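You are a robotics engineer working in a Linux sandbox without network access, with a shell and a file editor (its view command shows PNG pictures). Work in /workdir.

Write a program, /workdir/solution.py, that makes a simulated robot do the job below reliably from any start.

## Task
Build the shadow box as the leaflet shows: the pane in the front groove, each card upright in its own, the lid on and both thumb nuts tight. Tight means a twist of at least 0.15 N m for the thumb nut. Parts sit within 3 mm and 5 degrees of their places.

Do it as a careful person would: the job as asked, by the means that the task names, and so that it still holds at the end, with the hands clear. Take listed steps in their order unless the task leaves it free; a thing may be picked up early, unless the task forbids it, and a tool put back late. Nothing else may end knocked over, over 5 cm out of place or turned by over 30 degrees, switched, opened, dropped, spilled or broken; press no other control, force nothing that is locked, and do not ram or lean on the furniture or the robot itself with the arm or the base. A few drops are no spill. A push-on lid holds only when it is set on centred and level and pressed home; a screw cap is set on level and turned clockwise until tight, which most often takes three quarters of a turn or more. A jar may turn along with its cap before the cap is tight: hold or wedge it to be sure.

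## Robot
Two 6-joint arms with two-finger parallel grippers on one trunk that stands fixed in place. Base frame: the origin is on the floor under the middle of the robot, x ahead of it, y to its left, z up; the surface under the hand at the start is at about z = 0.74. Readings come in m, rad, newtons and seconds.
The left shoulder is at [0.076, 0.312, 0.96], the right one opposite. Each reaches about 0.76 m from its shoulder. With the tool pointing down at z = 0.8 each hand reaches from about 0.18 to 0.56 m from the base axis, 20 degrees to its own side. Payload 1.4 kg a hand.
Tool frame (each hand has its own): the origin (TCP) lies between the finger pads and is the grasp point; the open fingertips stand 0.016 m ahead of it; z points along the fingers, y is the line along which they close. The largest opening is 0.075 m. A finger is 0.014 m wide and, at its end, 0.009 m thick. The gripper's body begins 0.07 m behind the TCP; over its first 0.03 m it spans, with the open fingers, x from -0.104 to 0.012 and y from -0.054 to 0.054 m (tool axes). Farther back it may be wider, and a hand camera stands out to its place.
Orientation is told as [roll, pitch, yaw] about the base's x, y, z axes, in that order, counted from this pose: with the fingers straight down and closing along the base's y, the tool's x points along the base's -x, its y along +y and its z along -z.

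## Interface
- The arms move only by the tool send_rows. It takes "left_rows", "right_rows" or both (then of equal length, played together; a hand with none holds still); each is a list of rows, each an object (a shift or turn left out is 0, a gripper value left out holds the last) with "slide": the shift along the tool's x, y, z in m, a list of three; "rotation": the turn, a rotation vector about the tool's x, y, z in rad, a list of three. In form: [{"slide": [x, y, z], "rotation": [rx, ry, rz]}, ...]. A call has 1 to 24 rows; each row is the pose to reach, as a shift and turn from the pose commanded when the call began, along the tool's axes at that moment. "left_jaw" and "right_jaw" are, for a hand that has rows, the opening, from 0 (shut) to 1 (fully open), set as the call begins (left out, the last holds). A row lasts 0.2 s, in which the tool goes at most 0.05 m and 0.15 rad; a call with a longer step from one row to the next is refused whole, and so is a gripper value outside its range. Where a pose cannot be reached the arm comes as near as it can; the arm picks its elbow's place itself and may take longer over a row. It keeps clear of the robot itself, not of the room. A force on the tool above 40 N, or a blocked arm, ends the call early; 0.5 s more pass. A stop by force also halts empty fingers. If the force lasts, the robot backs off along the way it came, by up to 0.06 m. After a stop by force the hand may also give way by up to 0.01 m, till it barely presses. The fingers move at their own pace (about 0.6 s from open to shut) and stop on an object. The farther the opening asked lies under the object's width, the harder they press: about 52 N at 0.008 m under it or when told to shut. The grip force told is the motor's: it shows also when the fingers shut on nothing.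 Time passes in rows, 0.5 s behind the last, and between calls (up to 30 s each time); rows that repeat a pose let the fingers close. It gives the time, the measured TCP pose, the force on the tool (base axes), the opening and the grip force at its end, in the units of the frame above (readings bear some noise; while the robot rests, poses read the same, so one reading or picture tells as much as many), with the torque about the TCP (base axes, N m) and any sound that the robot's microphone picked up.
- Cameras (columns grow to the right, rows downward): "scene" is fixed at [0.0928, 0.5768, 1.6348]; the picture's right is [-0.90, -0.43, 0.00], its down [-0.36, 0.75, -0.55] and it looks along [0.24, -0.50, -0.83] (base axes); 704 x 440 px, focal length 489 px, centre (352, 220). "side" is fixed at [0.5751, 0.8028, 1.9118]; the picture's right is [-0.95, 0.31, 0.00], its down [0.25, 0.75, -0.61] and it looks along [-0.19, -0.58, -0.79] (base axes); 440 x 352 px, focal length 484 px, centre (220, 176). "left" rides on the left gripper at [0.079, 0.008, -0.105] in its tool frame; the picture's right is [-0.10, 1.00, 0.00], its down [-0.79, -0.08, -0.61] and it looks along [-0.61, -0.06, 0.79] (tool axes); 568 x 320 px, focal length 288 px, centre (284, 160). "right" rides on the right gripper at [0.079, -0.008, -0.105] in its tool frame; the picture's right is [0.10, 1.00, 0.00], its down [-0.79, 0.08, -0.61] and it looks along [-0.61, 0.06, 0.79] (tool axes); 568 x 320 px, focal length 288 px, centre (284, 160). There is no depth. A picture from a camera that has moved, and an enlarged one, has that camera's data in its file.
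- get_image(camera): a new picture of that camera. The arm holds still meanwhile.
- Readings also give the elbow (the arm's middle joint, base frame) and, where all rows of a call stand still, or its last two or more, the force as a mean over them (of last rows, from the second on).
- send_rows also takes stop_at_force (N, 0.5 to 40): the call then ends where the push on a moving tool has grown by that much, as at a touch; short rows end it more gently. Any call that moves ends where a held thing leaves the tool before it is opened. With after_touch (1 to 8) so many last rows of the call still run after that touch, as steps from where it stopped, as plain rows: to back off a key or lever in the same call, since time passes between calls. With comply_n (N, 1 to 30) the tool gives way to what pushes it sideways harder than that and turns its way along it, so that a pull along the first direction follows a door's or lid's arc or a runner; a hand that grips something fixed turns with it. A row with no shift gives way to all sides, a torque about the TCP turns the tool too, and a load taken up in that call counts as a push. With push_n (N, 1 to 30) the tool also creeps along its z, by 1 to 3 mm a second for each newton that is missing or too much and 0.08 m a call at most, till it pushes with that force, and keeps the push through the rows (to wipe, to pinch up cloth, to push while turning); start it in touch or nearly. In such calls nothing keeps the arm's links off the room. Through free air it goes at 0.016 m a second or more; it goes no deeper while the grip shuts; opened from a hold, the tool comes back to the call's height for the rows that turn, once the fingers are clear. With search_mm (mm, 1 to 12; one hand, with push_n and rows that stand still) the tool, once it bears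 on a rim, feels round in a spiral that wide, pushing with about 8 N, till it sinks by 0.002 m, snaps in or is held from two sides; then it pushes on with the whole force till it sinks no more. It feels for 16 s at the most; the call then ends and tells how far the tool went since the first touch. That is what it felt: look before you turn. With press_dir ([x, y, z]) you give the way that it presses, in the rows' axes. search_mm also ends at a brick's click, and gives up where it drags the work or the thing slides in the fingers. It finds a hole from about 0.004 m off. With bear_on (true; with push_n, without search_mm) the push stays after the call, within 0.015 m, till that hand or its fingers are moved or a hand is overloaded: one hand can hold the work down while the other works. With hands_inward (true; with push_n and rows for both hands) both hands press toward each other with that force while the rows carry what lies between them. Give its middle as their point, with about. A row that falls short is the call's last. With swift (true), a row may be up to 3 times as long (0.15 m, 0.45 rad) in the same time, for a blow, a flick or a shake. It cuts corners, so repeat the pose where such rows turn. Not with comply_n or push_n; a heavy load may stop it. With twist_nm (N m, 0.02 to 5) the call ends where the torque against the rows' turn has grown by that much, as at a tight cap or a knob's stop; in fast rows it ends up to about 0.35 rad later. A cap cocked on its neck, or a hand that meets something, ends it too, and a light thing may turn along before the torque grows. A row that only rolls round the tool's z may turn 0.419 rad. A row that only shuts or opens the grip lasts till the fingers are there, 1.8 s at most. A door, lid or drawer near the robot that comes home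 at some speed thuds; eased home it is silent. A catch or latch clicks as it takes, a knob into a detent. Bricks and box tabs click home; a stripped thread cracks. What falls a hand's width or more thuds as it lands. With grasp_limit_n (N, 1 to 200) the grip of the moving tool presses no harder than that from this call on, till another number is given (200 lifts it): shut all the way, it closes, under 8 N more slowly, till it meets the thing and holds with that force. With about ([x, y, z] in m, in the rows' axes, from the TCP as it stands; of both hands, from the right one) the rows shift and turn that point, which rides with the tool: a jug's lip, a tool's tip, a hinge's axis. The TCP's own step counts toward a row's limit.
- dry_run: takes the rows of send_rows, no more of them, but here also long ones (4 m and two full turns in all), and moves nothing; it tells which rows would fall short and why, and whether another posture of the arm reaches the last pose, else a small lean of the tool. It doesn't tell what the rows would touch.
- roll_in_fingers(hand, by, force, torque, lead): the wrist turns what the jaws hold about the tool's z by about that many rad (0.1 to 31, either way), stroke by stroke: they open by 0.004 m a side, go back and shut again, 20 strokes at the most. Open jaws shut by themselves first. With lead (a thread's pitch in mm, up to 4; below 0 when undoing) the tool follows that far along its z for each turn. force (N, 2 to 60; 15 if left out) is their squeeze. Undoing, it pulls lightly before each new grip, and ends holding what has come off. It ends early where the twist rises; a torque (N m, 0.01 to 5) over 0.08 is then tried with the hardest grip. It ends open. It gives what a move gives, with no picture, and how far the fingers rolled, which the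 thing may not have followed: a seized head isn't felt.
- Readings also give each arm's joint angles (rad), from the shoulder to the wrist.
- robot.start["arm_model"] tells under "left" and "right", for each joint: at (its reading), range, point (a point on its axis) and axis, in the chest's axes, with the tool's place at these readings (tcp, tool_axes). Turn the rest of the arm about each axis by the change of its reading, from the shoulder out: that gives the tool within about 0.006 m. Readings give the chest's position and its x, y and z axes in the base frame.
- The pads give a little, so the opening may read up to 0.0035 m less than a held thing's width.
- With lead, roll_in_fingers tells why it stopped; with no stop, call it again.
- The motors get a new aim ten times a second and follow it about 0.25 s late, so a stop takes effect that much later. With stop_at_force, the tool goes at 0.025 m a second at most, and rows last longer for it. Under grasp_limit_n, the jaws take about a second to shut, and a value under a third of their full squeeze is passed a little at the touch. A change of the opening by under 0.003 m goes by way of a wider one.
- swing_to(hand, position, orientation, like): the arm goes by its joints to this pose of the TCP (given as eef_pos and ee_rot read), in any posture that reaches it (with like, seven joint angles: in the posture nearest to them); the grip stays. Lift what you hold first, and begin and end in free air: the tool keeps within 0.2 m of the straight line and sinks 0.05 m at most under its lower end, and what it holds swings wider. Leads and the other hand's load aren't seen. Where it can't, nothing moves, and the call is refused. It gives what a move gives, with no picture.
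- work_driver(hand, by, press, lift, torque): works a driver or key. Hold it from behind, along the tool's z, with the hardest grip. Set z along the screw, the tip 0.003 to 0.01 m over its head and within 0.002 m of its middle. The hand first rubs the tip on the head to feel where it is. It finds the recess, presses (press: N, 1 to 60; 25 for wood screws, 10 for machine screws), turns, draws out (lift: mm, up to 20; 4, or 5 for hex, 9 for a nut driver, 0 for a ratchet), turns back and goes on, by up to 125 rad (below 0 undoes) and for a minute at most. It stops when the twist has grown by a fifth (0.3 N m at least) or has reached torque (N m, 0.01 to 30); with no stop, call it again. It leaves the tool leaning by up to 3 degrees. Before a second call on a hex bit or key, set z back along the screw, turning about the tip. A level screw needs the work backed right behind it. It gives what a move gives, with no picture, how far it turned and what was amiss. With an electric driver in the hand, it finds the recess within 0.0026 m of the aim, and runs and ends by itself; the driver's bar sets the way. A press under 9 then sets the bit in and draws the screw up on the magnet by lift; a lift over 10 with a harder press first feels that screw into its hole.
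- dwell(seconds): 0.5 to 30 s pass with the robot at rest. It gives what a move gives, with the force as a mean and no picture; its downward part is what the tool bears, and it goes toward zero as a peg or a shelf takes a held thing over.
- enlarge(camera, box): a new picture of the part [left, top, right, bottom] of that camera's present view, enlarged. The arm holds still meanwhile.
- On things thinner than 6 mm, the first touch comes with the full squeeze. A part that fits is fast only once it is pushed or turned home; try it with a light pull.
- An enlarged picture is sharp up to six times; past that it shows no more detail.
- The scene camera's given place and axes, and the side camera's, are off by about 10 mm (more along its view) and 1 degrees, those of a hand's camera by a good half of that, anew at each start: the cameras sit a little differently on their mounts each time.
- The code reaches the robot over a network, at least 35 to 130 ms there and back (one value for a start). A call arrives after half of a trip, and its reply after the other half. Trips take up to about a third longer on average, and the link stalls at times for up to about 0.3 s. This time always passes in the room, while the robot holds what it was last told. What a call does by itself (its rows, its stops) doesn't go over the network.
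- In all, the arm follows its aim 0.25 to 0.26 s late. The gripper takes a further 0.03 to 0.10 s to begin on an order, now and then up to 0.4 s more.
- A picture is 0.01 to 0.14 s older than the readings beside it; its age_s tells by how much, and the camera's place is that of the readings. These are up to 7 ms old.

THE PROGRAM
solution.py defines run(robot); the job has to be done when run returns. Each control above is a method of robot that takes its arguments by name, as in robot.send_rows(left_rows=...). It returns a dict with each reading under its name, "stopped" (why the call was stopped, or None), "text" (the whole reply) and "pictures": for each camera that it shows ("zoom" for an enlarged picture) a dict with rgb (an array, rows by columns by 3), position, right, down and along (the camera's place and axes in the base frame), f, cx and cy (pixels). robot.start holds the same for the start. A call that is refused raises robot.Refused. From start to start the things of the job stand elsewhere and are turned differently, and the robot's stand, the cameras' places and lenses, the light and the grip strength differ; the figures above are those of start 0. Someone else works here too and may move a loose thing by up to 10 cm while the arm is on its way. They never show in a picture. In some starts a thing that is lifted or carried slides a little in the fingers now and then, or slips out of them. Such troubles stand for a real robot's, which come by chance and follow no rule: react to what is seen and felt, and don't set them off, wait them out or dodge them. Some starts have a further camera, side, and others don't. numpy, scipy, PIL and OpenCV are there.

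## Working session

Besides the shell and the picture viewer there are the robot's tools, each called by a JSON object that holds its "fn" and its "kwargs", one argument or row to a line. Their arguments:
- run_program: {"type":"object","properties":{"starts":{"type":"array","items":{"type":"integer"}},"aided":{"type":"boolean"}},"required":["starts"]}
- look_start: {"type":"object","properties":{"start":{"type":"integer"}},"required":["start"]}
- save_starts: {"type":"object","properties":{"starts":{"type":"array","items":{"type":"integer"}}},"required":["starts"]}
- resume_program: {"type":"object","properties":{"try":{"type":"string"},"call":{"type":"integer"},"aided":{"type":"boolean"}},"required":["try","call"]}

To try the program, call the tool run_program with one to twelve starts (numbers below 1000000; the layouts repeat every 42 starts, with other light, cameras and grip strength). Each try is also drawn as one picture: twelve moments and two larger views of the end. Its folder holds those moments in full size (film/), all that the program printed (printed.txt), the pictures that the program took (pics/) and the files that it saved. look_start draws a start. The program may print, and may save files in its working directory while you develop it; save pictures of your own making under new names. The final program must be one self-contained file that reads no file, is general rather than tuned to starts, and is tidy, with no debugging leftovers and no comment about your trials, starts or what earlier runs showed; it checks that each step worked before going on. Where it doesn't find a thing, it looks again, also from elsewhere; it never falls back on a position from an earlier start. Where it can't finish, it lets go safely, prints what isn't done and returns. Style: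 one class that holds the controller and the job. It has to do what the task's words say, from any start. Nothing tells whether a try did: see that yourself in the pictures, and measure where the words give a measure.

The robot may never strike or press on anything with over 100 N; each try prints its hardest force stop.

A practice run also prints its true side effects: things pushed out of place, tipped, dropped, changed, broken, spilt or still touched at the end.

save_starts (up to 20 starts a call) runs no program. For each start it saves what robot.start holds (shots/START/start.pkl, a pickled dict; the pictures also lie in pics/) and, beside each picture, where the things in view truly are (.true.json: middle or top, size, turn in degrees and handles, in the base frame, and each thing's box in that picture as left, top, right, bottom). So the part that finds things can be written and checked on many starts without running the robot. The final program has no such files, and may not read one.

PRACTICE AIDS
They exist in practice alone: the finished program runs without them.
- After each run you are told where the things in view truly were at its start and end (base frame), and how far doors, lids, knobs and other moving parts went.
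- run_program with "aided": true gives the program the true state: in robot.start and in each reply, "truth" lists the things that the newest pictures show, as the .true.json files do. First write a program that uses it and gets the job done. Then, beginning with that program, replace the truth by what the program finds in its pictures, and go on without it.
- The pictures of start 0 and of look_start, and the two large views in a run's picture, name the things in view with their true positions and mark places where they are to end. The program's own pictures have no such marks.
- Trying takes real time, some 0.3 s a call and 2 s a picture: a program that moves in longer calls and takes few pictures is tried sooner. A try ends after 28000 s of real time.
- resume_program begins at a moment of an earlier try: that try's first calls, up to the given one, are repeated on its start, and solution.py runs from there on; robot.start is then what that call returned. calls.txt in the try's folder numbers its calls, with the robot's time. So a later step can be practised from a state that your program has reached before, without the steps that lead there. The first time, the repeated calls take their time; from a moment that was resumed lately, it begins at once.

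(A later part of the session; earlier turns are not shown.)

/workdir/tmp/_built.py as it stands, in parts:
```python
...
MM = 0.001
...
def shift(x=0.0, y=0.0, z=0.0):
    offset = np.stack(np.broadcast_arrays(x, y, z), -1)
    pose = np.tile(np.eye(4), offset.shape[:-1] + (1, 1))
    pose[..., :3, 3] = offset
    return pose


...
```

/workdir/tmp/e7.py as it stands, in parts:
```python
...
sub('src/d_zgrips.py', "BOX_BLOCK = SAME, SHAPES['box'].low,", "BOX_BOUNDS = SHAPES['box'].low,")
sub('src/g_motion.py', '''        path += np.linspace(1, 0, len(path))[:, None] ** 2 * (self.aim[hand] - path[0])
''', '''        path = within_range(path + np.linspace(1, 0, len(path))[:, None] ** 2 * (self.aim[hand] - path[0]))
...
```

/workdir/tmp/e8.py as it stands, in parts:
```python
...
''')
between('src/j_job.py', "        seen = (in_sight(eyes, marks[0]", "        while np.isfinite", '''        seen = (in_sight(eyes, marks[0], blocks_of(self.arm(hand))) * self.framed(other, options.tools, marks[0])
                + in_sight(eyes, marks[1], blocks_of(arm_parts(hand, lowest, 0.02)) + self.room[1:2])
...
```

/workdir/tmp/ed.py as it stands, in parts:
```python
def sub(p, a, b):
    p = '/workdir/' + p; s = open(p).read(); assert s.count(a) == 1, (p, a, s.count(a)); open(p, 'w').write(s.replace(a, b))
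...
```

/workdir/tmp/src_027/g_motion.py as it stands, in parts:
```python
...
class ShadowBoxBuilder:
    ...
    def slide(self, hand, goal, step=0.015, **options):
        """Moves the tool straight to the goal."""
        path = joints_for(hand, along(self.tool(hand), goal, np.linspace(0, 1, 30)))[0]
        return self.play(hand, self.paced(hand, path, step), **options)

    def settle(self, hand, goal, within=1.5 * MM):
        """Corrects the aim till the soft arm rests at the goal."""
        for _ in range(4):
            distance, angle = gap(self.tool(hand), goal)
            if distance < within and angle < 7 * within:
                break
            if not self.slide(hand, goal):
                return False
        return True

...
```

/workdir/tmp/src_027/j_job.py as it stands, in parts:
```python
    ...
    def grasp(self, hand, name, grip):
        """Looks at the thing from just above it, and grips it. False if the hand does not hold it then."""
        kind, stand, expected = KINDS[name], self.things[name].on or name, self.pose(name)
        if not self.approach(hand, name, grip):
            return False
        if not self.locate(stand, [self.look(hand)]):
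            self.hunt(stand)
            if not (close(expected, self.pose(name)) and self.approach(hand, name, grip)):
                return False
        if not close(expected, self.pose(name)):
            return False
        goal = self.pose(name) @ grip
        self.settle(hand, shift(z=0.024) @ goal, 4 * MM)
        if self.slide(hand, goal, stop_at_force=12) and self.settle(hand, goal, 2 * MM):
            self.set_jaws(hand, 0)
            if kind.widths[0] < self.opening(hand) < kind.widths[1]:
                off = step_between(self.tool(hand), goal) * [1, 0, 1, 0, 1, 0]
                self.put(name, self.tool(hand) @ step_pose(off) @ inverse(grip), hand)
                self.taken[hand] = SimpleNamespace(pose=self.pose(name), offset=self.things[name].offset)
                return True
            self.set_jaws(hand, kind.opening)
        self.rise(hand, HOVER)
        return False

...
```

```bash
cd /workdir && cat tmp/debug.py tmp/main.py tmp/m_drop.py tmp/r1.py tmp/judge.py tmp/dv.py tmp/off.py tmp/ed.py
```

```text
# ================= development harness =================
import pickle, time, traceback, os
np.set_printoptions(precision=4, suppress=True, linewidth=170)
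TRUE = {'box': 'box frame', 'pane': 'front pane', 'lid': 'frame lid', 'leaflet': 'shadow box leaflet', 'holder': 'card holder', 'nut': 'thumb nut'}
def fmt(a, k=1, d=1): return '[' + ' '.join(f'{x * k:.{d}f}' for x in np.ravel(a)) + ']'
def fstep(a, b):
    s = step_between(a, b); return fmt(s[:3], 1e3) + fmt(s[3:], 1 / DEG)
class Tap:
    def __init__(s, robot):
        s.r, s.start, s.Refused, s.n, s.truth, s.t, s.calls = robot, robot.start, robot.Refused, 0, [], 0, []
    def __getattr__(s, name):
        def call(**kw):
            try: r = getattr(s.r, name)(**kw)
            except s.Refused as e: log('REFUSED', e); raise
            s.n += 1; s.t = r.get('t', s.t)
            if r.get('pictures'): s.truth = r.get('truth', [])
            s.calls.append((s.n, name, {k: (len(v) if k.endswith('rows') else v) for k, v in kw.items()}, {k: v for k, v in r.items() if k != 'pictures'}))
            if r.get('stopped') or name not in ('send_rows', 'get_image', 'enlarge') or any(w in r['text'] for w in ('out of reach', 'sound', 'heard')) or 'search_mm' in kw:
                log('  !', name, '|', ' '.join(l for l in r['text'].split('\n') if not l.startswith(('left_', 'right_', 't:', 'chest', 'truth')) and 'joints allow' not in l)[:330])
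            return r
        return call
LOG = []
def log(*a):
    LOG.append(f'{TAP.n:3d} {TAP.t:5.0f}s ' + ' '.join(str(x) for x in a))
class Debug(ShadowBoxBuilder):
    shots = 0
    def true_of(self, name):
        key = TRUE.get(name.split()[-1], name + ' card'); shape = self.things[name].shape
        mid = apply(self.pose(name), (shape.low + shape.high) / 2)
        c = [t for t in TAP.truth if t['name'] == key]
        if not c: return ''
        t = min(c, key=lambda t: np.linalg.norm(mid - t['centre']))
        return f"err {fmt(mid - t['centre'] + ([0, 0, .0095] if name == 'box' else np.zeros(3)), 1e3)} {wrap(yaw_of(self.pose(name)) / DEG - t['yaw'], 180):.1f} tilt {t.get('tilt')}"
    def look(self, hand, around=None):
        v = super().look(hand, around); v.n = TAP.n
        return v
    def find(self, name, views, guesses, *a, **kw):
        t = time.process_time(); f = super().find(name, views, guesses, *a, **kw)
        if len(views) <= 2 and not self.unseen[2:3] or len(views) > 2:
            log('  find', name, [v.n for v in views] if len(views) < 4 else len(views), f'share {f.share:.2f} n {f.count:.0f}', fstep(self.pose(name), f.pose) if name in self.things or name in SIDE else '', f'{time.process_time() - t:.1f}s')
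            parts = kw.get('parts') or self.parts(name)
            for v in views if len(views) <= 2 else (): self.draw(v, [(s, f.pose @ o) for s, o in parts], name)
        return f
    def draw(self, v, items, tag):
        im = cv2.resize(np.clip(v.image, 0, 255).astype(np.uint8)[:, :, ::-1], None, fx=1.5, fy=1.5, interpolation=cv2.INTER_CUBIC)
        for shape, pose in items:
            e = visible_edges(v, shape, pose, v.blockers + items, False, 900)
            for p, o in zip(e.pixels, e.border): cv2.circle(im, tuple(int(round(x * 16)) for x in ((p + .5) * 1.5 - .5)), 12, (0, 255, 0) if o else (255, 0, 255), -1, cv2.LINE_AA, 4)
        cv2.imwrite(f'f{v.n:03d}_{tag.replace(" ", "")}.jpg', im)
    def calibrate_joints(self, views, radius):
        r = super().calibrate_joints(views, radius); log('cal', len(r), 'of', len(views), *[fmt(self.offsets[h], 1 / DEG) for h in SIDE]); return r
    def slide(self, hand, goal, *a, **kw):
        t0 = self.tool(hand); r = super().slide(hand, goal, *a, **kw)
        if VERBOSE: log('    slide', hand[0], fmt(goal[:3, 3] - t0[:3, 3], 1e3), 'left', fstep(self.tool(hand), goal), 'F', fmt(self.now[hand + '_ft_force']), f'w {self.opening(hand) * 1e3:.1f}')
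        return r
    def travel(self, hand, goal, *a, **kw):
        r = super().travel(hand, goal, *a, **kw)
        if len(self.unseen) < 3: log('    travel' if r else 'TRAVEL FAILED', hand[0], fmt(goal[:3, 3], 1, 3), 'left', fmt(goal[:3, 3] - self.tool(hand)[:3, 3], 1e3), f'room {self.reach(hand, goal)[1]:.2f} free {self.space(hand)(self.joints(hand)) * 1e3:.0f} w {self.opening(hand) * 1e3:.1f}')
        return r
    def grasp(self, hand, name, grip):
        log('GRASP', name, hand, fmt(grip[:3, 3], 1e3, 0), f'tilt {np.degrees(np.arcsin(grip[2, 0])):.0f}'); r = super().grasp(hand, name, grip); log('  grasped', r, f'w {self.opening(hand) * 1e3:.1f}'); return r
    def shove(self, name, plan):
        log('SHOVE', name, fstep(level(self.pose(name)), plan[2])); super().shove(name, plan); log('  shoved, off', fstep(plan[2], self.pose(name)), self.true_of(name))
    def align(self, hand, name):
        self.save('a'); LOG.pop()
        r = super().align(hand, name); k = KINDS[name]
        seat = min(k.seats, key=lambda s: sum(gap(self.pose('box') @ s, self.pose(name)) * np.array([1, .05])))
        tb = [t for t in TAP.truth if t['name'] == 'box frame']; tn = [t for t in TAP.truth if t['name'] == TRUE.get(name.split()[-1], name + ' card')]; tr = ''
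        if tb and tn:
            tn = min(tn, key=lambda t: np.linalg.norm(t['centre'] - self.pose(name)[:3, 3])); B = standing(*tb[0]['centre'][:2], tb[0]['yaw'] * DEG) @ seat
            sh = self.things[name].shape; mid = (sh.low + sh.high) / 2
            tr = 'mid believed ' + fmt(apply(inverse(self.pose('box') @ seat) @ self.pose(name), mid) - mid, 1e3) + ' true ' + fmt(apply(inverse(B), tn['centre']) - mid, 1e3) + f" tilt {tn['tilt']}"
        log('  ALIGN', r, fstep(self.pose('box') @ seat, self.pose(name)), tr); return r
    def inspect(self, hand, name, seat, heights):
        self.save('i'); LOG.pop(); STATES[TAP.n]['args'] = hand, name, seat, heights
        r = super().inspect(hand, name, seat, heights); log('  INSPECT', name, r and fmt([r.aside, r.low, r.high], 1e3), self.truth_in_box(name, seat)); return r
    def truth_in_box(self, name, seat):
        tb = [t for t in TAP.truth if t['name'] == 'box frame']; tn = [t for t in TAP.truth if t['name'] == TRUE.get(name.split()[-1], name + ' card')]
        if not (tb and tn): return ''
        tn = min(tn, key=lambda t: np.linalg.norm(t['centre'] - self.pose(name)[:3, 3])); B = standing(*tb[0]['centre'][:2], tb[0]['yaw'] * DEG) @ seat
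        sh = self.things[name].shape; mid = (sh.low + sh.high) / 2
        return 'true ' + fmt(apply(inverse(B), tn['centre']) - mid, 1e3) + f" yaw {tn['yaw']} tilt {tn['tilt']} box {tb[0]['centre'][:2]} {tb[0]['yaw']}"
    def roll(self, hand, seat, end, *a, **kw):
        r = super().roll(hand, seat, end, *a, **kw)
        if kw: log(f'  roll {r[0]:.2f} {r[1]} w {self.opening(hand) * 1e3:.1f} F', fmt(self.now[hand + '_ft_force']), 'T', fmt(self.now[hand + '_wrist_torque'], 1, 2))
        return r
    def tighten(self, hand, seat, start):
        name = STEPS[len(self.done)]; t = self.truth_in_box(name, seat); t0 = self.tool(hand); r = super().tighten(hand, seat, start); log('  TIGHTEN', r, fstep(t0, self.tool(hand)), t); return r
    def regrip(self, hand, name, seat, angle):
        super().regrip(hand, name, seat, angle); log('  regrip', fstep(self.round_stud(seat, angle), self.tool(hand)), f'w {self.opening(hand) * 1e3:.1f}', self.truth_in_box(name, seat)); self.save('g'); LOG.pop()
    def hunt(self, name): log('HUNT', name); super().hunt(name)
    def seek(self, name, views):
        r = super().seek(name, views); log('  SEEK', name, r); return r
    def fetch(self, name): self.save('before ' + name); return super().fetch(name)
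    def play(self, hand, *a, **kw):
        held = self.family(hand)
        try: return super().play(hand, *a, **kw)
        except Slipped:
            log('SLIPPED', held); self.save('slipped'); TAP.get_image(camera='scene'); log([t for t in TAP.truth if held[0].split()[-1] in t['name']]); raise
    def save(self, tag):
        d = {k: v for k, v in vars(self).items() if k not in ('robot', 'things', 'now', 'replay', 'room')}
        d['things'] = {n: ([k for k, s in ALL.items() if s is t.shape][0], t.on, t.offset) for n, t in self.things.items()}
        STATES[TAP.n] = pickle.loads(pickle.dumps(d)); log('== ', tag, f'real {time.time() - T0:.0f}s cpu {time.process_time():.0f}s')
    def restore(self, d):
        d = dict(d); d.pop('room', None); self.things = {n: SimpleNamespace(shape=ALL[k], on=on, offset=o) for n, (k, on, o) in d.pop('things').items()}; vars(self).update(d)
    def survey(self):
        if self.things: return
        super().survey(); TAP.get_image(camera='scene')
        for n in self.things:
            if self.things[n].on is None: log(n, fmt(self.pose(n)[:3, 3], 1, 3), f'{yaw_of(self.pose(n)) / DEG:.0f}', self.true_of(n), self.family(n)[1:])
        log('wall', self.unseen[0][2][1]); self.save('survey')
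ALL = {**SHAPES, **{'seated ' + k: s for k, s in SEATED.items()}}
STATES = {}; VERBOSE = True; RESUME = None
def run(robot):
    global TAP, T0
    TAP = Tap(robot); T0 = time.time()
    if RESUME:
        folder, call = RESUME; TAP.start = pickle.load(open(f'/workdir/runs/{folder}/start.pkl', 'rb'))
        states, calls = pickle.load(open(f'/workdir/runs/{folder}/dump.pkl', 'rb'))[:2]
        TAP.calls = [c for c in calls if c[0] <= call]; TAP.n = call; STATES.update({k: v for k, v in states.items() if k <= call})
    pickle.dump(dict(TAP.start), open('start.pkl', 'wb'))
    try:
        b = Debug(TAP)
        if RESUME: b.restore(states[max(k for k in states if k <= call)]); b.now = [c[3] for c in TAP.calls if 'left_joint angles' in c[3]][-1]
        main(b)
    except Exception:
        log(traceback.format_exc()); print(traceback.format_exc()[-600:])
    log(f'end real {time.time() - T0:.0f}s cpu {time.process_time():.0f}s')
    open('log.txt', 'w').write('\n'.join(LOG) + '\n'); pickle.dump((STATES, TAP.calls), open('dump.pkl', 'wb'))
def main(b):
    b.build(); log('DONE', b.done)
def drop(b, name, rng):
    hand, grip, seats = b.choose(name, [])
    if not b.grasp(hand, name, grip): return log('NOGRASP', name)
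    if rng.random() < 0.75: b.rise(hand, rng.uniform(0.06, 0.13))
    else:
        b.rise(hand, 0.13); seat = b.best_seat(hand, name, seats)
        hover = b.raised(hand, b.over(name, seat, KINDS[name].moves[-1][2, 3] / MM), 0.012); b.make_way(hand, [hover])
        path = b.route(hand, b.reach(hand, hover)[0])[0]
        b.play(hand, b.paced(hand, path[:max(3, int(len(path) * rng.uniform(.1, .7)))], 0.025))
    at = b.pose(name); b.put(name, at)
    b.set_jaws(hand, b.opening(hand) + 6 * MM)
    b.set_jaws(hand, KINDS[name].opening); b.rise(hand, 0.06)
    b.save('dropped ' + name); STATES[TAP.n]['drop'] = hand, name
    views = [b.look(hand)] + b.look_round(hand, np.r_[at[:2, 3], TABLE + 0.03], 4, 0.36)
    key = TRUE.get(name.split()[-1], name + ' card')
    seen = [t for c in TAP.calls[-16:] for t in c[3].get('truth', []) if t['name'] == key]
    t = min(seen[-6:], key=lambda t: np.linalg.norm(at[:2, 3] - t['centre'][:2])) if seen else None
    log('DROP', name, hand, 'from', fmt(at[:3, 3] - [0, 0, TABLE], 1e3, 0), f'{yaw_of(at) / DEG:.0f}', 'views', [v.n for v in views],
        t and ('moved ' + fmt(np.array(t['centre']) - np.r_[at[:2, 3], TABLE], 1e3, 0), t['yaw'], 'tilt', t['tilt'], fmt(np.array(t['foot_top_z']) - TABLE, 1e3, 0)))
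    if name in SHEETS: del b.things[name]; b.things[name] = SimpleNamespace(shape=SHAPES[name], on=None, offset=shift(5, 5, 0))
    else: b.put(name, standing(*t['centre'][:2], t['yaw'] * DEG) if t else shift(5, 5, 0))
def main(b):
    seed = int(abs(TAP.start['left_eef_pos'][0]) * 1e4 + abs(TAP.start['right_eef_pos'][2]) * 1e4); rng = np.random.default_rng(seed)
    b.survey(); k = int(rng.choice([0, 0, 2, 2, 4, 4, 6]))
    for name in STEPS[:k]: b.carry_out(name); b.done.append(name)
    b.arrange()
    for name in (STEPS[k], STEPS[k + 1], 'lid', *NUTS):
        try:
            if name == NUTS[1]: b.things[NUTS[0]].offset[0, 3] = abs(b.things[NUTS[0]].offset[0, 3])
            drop(b, name, rng)
        except Stuck as e: log('STUCK', e)
RESUME = ('019_start11', 398)
def main(b):
    b.build(); log('DONE', b.done)
"""judge.py RUN... : end state from the newest truth of each thing (aided runs)"""
import sys, glob, pickle, numpy as np, re
from types import SimpleNamespace
ORDER = ['backing card', 'sky card', 'mountain card', 'hill card', 'village card', 'fir card', 'snow card', 'front pane']
for run in sys.argv[1:]:
    for d in sorted(glob.glob(f'runs/{run}_start*')):
        try: calls = pickle.load(open(d + '/dump.pkl', 'rb'))[1]
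        except Exception as e: print(d, 'no dump'); continue
        best = None
        for c in calls:
            t = {x['name']: x for x in c[3].get('truth', [])}
            if 'box frame' in t and 'backing card' in t and abs(t['backing card']['centre'][2] - .808) < .003: best = t
        if not best: print(d, 'no backing'); continue
        b = best['box frame']; y = np.radians(b['yaw']); ey = np.array([-np.sin(y), np.cos(y)])
        print(d[5:], [round(1e3 * float((np.array(best[n]['centre'][:2]) - b['centre'][:2]) @ ey)) for n in ORDER if n in best], open(d + '/printed.txt').read().strip()[:100])
exec(open('/workdir/tmp/off.py').read())
import re
def cases(kinds=None, runs='028'):
    for run in sorted(glob.glob(f'/workdir/runs/{runs}_start*')):
        lines = [l for l in open(run + '/log.txt') if ' DROP ' in l]
        b = builder(run)
        for (n, st), l in zip([(n, st) for n, st in b.replay.states.items() if 'drop' in st], lines):
            hand, name = st['drop']
            if kinds and name not in kinds: continue
            ns = eval(re.search(r'views (\[.*?\])', l)[1]); b.restore(st)
            views = [view_at(b, k) for k in ns]
            key = TRUE.get(name.split()[-1], name + ' card')
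            seen = [t for c in b.replay.calls if ns[0] <= c[0] <= ns[-1] for t in c[3].get('truth', []) if t['name'] == key]
            t = min(seen[-6:], key=lambda t: np.linalg.norm(b.pose(name)[:2, 3] - t['centre'][:2]))
            yield run, b, hand, name, views, t
if __name__ == '__main__':
    ims = []
    for run, b, hand, name, views, t in cases(SHEETS):
        if t['tilt'] > 5 and (t['tilt'] != 32 or len(ims) % 3 == 0):
            v = max(views, key=lambda v: likeness(SHAPES[name].colour, v.image).sum() * (v is not views[0]))
            im = np.clip(v.image, 0, 255).astype(np.uint8)[:, :, ::-1].copy(); cv2.putText(im, f"{run[-3:]} {name} {t['tilt']}", (5, 15), 0, .5, (0, 255, 255)); ims.append(im)
    sheet(ims[:12], 3)
"""offline: rebuild builder + views from a run folder"""
import sys, glob, json, pickle, os, time
import numpy as np, cv2
from PIL import Image
src = ''.join(open(f).read() for f in sorted(glob.glob('/workdir/src/*.py'))) + open('/workdir/tmp/debug.py').read()
open('/workdir/tmp/_built.py', 'w').write(src)
exec(compile(src, '/workdir/tmp/_built.py', 'exec'))
def loadpic(path):
    d = json.load(open(path[:-4] + '.json')); d['rgb'] = np.array(Image.open(path).convert('RGB')); return d
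class Replay:
    Refused = Exception
    def __init__(s, run):
        s.run = run
        s.states, s.calls = pickle.load(open(run + '/dump.pkl', 'rb'))[:2]
        n = int(run.split('start')[-1])
        pics = sorted(glob.glob(run + '/pics/*.png'))
        s.pics = [p for p in pics if not os.path.basename(p).startswith('000_')]
        if os.path.exists(run + '/start.pkl'): s.start = pickle.load(open(run + '/start.pkl', 'rb'))
        else: s.start = pickle.load(open(f'/workdir/shots/{n}/start.pkl', 'rb'))
        s.shots = [c for c in s.calls if c[1] in ('get_image', 'enlarge')]
        s.pic_of = {c[0]: p for c, p in zip(s.shots[::-1], s.pics[::-1])}
        s.at = None
    def get_image(s, **kw):
        c = s.at; return {**c[3], 'pictures': {'x': loadpic(s.pic_of[c[0]])}}
    enlarge = get_image
def builder(run):
    global TAP, T0
    r = Replay(run); TAP = Tap(r); T0 = time.time(); b = Debug(TAP); b.replay = r
    return b
def view_at(b, n):
    r = b.replay; c = [c for c in r.shots if c[0] == n][0]; r.at = c; b.now = ([r.start] + [x[3] for x in r.calls if x[0] < n and 'left_joint angles' in x[3]])[-1]; TAP.n = n - 1
    return b.look(c[2]['camera'])
def all_views(b, upto=10 ** 9):
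    return [view_at(b, c[0]) for c in b.replay.shots if c[2]['camera'] in SIDE and c[0] <= upto]
def overlay(v, items, k=1.5):
    im = cv2.resize(np.clip(v.image, 0, 255).astype(np.uint8)[:, :, ::-1], None, fx=k, fy=k, interpolation=cv2.INTER_CUBIC)
    for shape, pose in items:
        e = visible_edges(v, shape, pose, v.arms + items, False, 900)
        for p, o in zip(e.pixels, e.border): cv2.circle(im, tuple(int(round(x * 16)) for x in ((p + .5) * k - .5)), 12, (0, 255, 0) if o else (255, 0, 255), -1, cv2.LINE_AA, 4)
    return im
def sheet(ims, cols, path='/workdir/tmp/a.png'):
    h, w = ims[0].shape[:2]; ims = [cv2.resize(i, (w, h)) for i in ims]
    ims = ims + [np.zeros_like(ims[0])] * (-len(ims) % cols)
    cv2.imwrite(path, np.vstack([np.hstack(ims[i:i + cols]) for i in range(0, len(ims), cols)]))
def flush():
    print('\n'.join(LOG)); LOG.clear()
def calibrated(s, run=None):
    b = builder(run or f'/workdir/runs/009_start{s}'); views = all_views(b)[:12]
    b.restore(pickle.load(open(f'/workdir/tmp/cal{s}.pkl', 'rb'))); b.aim_views(views)
    TAP.truth = [t for c in b.replay.shots for t in c[3].get('truth', [])]
    return b, views
def sub(p, a, b):
    p = '/workdir/' + p; s = open(p).read(); assert s.count(a) == 1, (p, a, s.count(a)); open(p, 'w').write(s.replace(a, b))
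def between(p, a, b, new):
    p = '/workdir/' + p; s = open(p).read(); i = s.index(a); j = s.index(b, i); open(p, 'w').write(s[:i] + new + s[j:])
```

```bash
cd /workdir && python - <<'E'
exec(open('tmp/ed.py').read())
sub('src/g_motion.py', "def settle(self, hand, goal, within=1.5 * MM):", "def settle(self, hand, goal, within=1.5 * MM, **options):")
sub('src/g_motion.py', "            if not self.slide(hand, goal):\n", "            if not self.slide(hand, goal, **options):\n")
sub('src/j_job.py', """        self.settle(hand, shift(z=0.024) @ goal, 4 * MM)
        if self.slide(hand, goal, stop_at_force=12) and self.settle(hand, goal, 2 * MM):
""", """        if (self.settle(hand, shift(z=0.024) @ goal, 4 * MM, stop_at_force=20)
                and self.slide(hand, goal, stop_at_force=12) and self.settle(hand, goal, 2 * MM)):
""")
E
./mk.sh && cp -r src tmp/src_029
```

```text
(no output)
```

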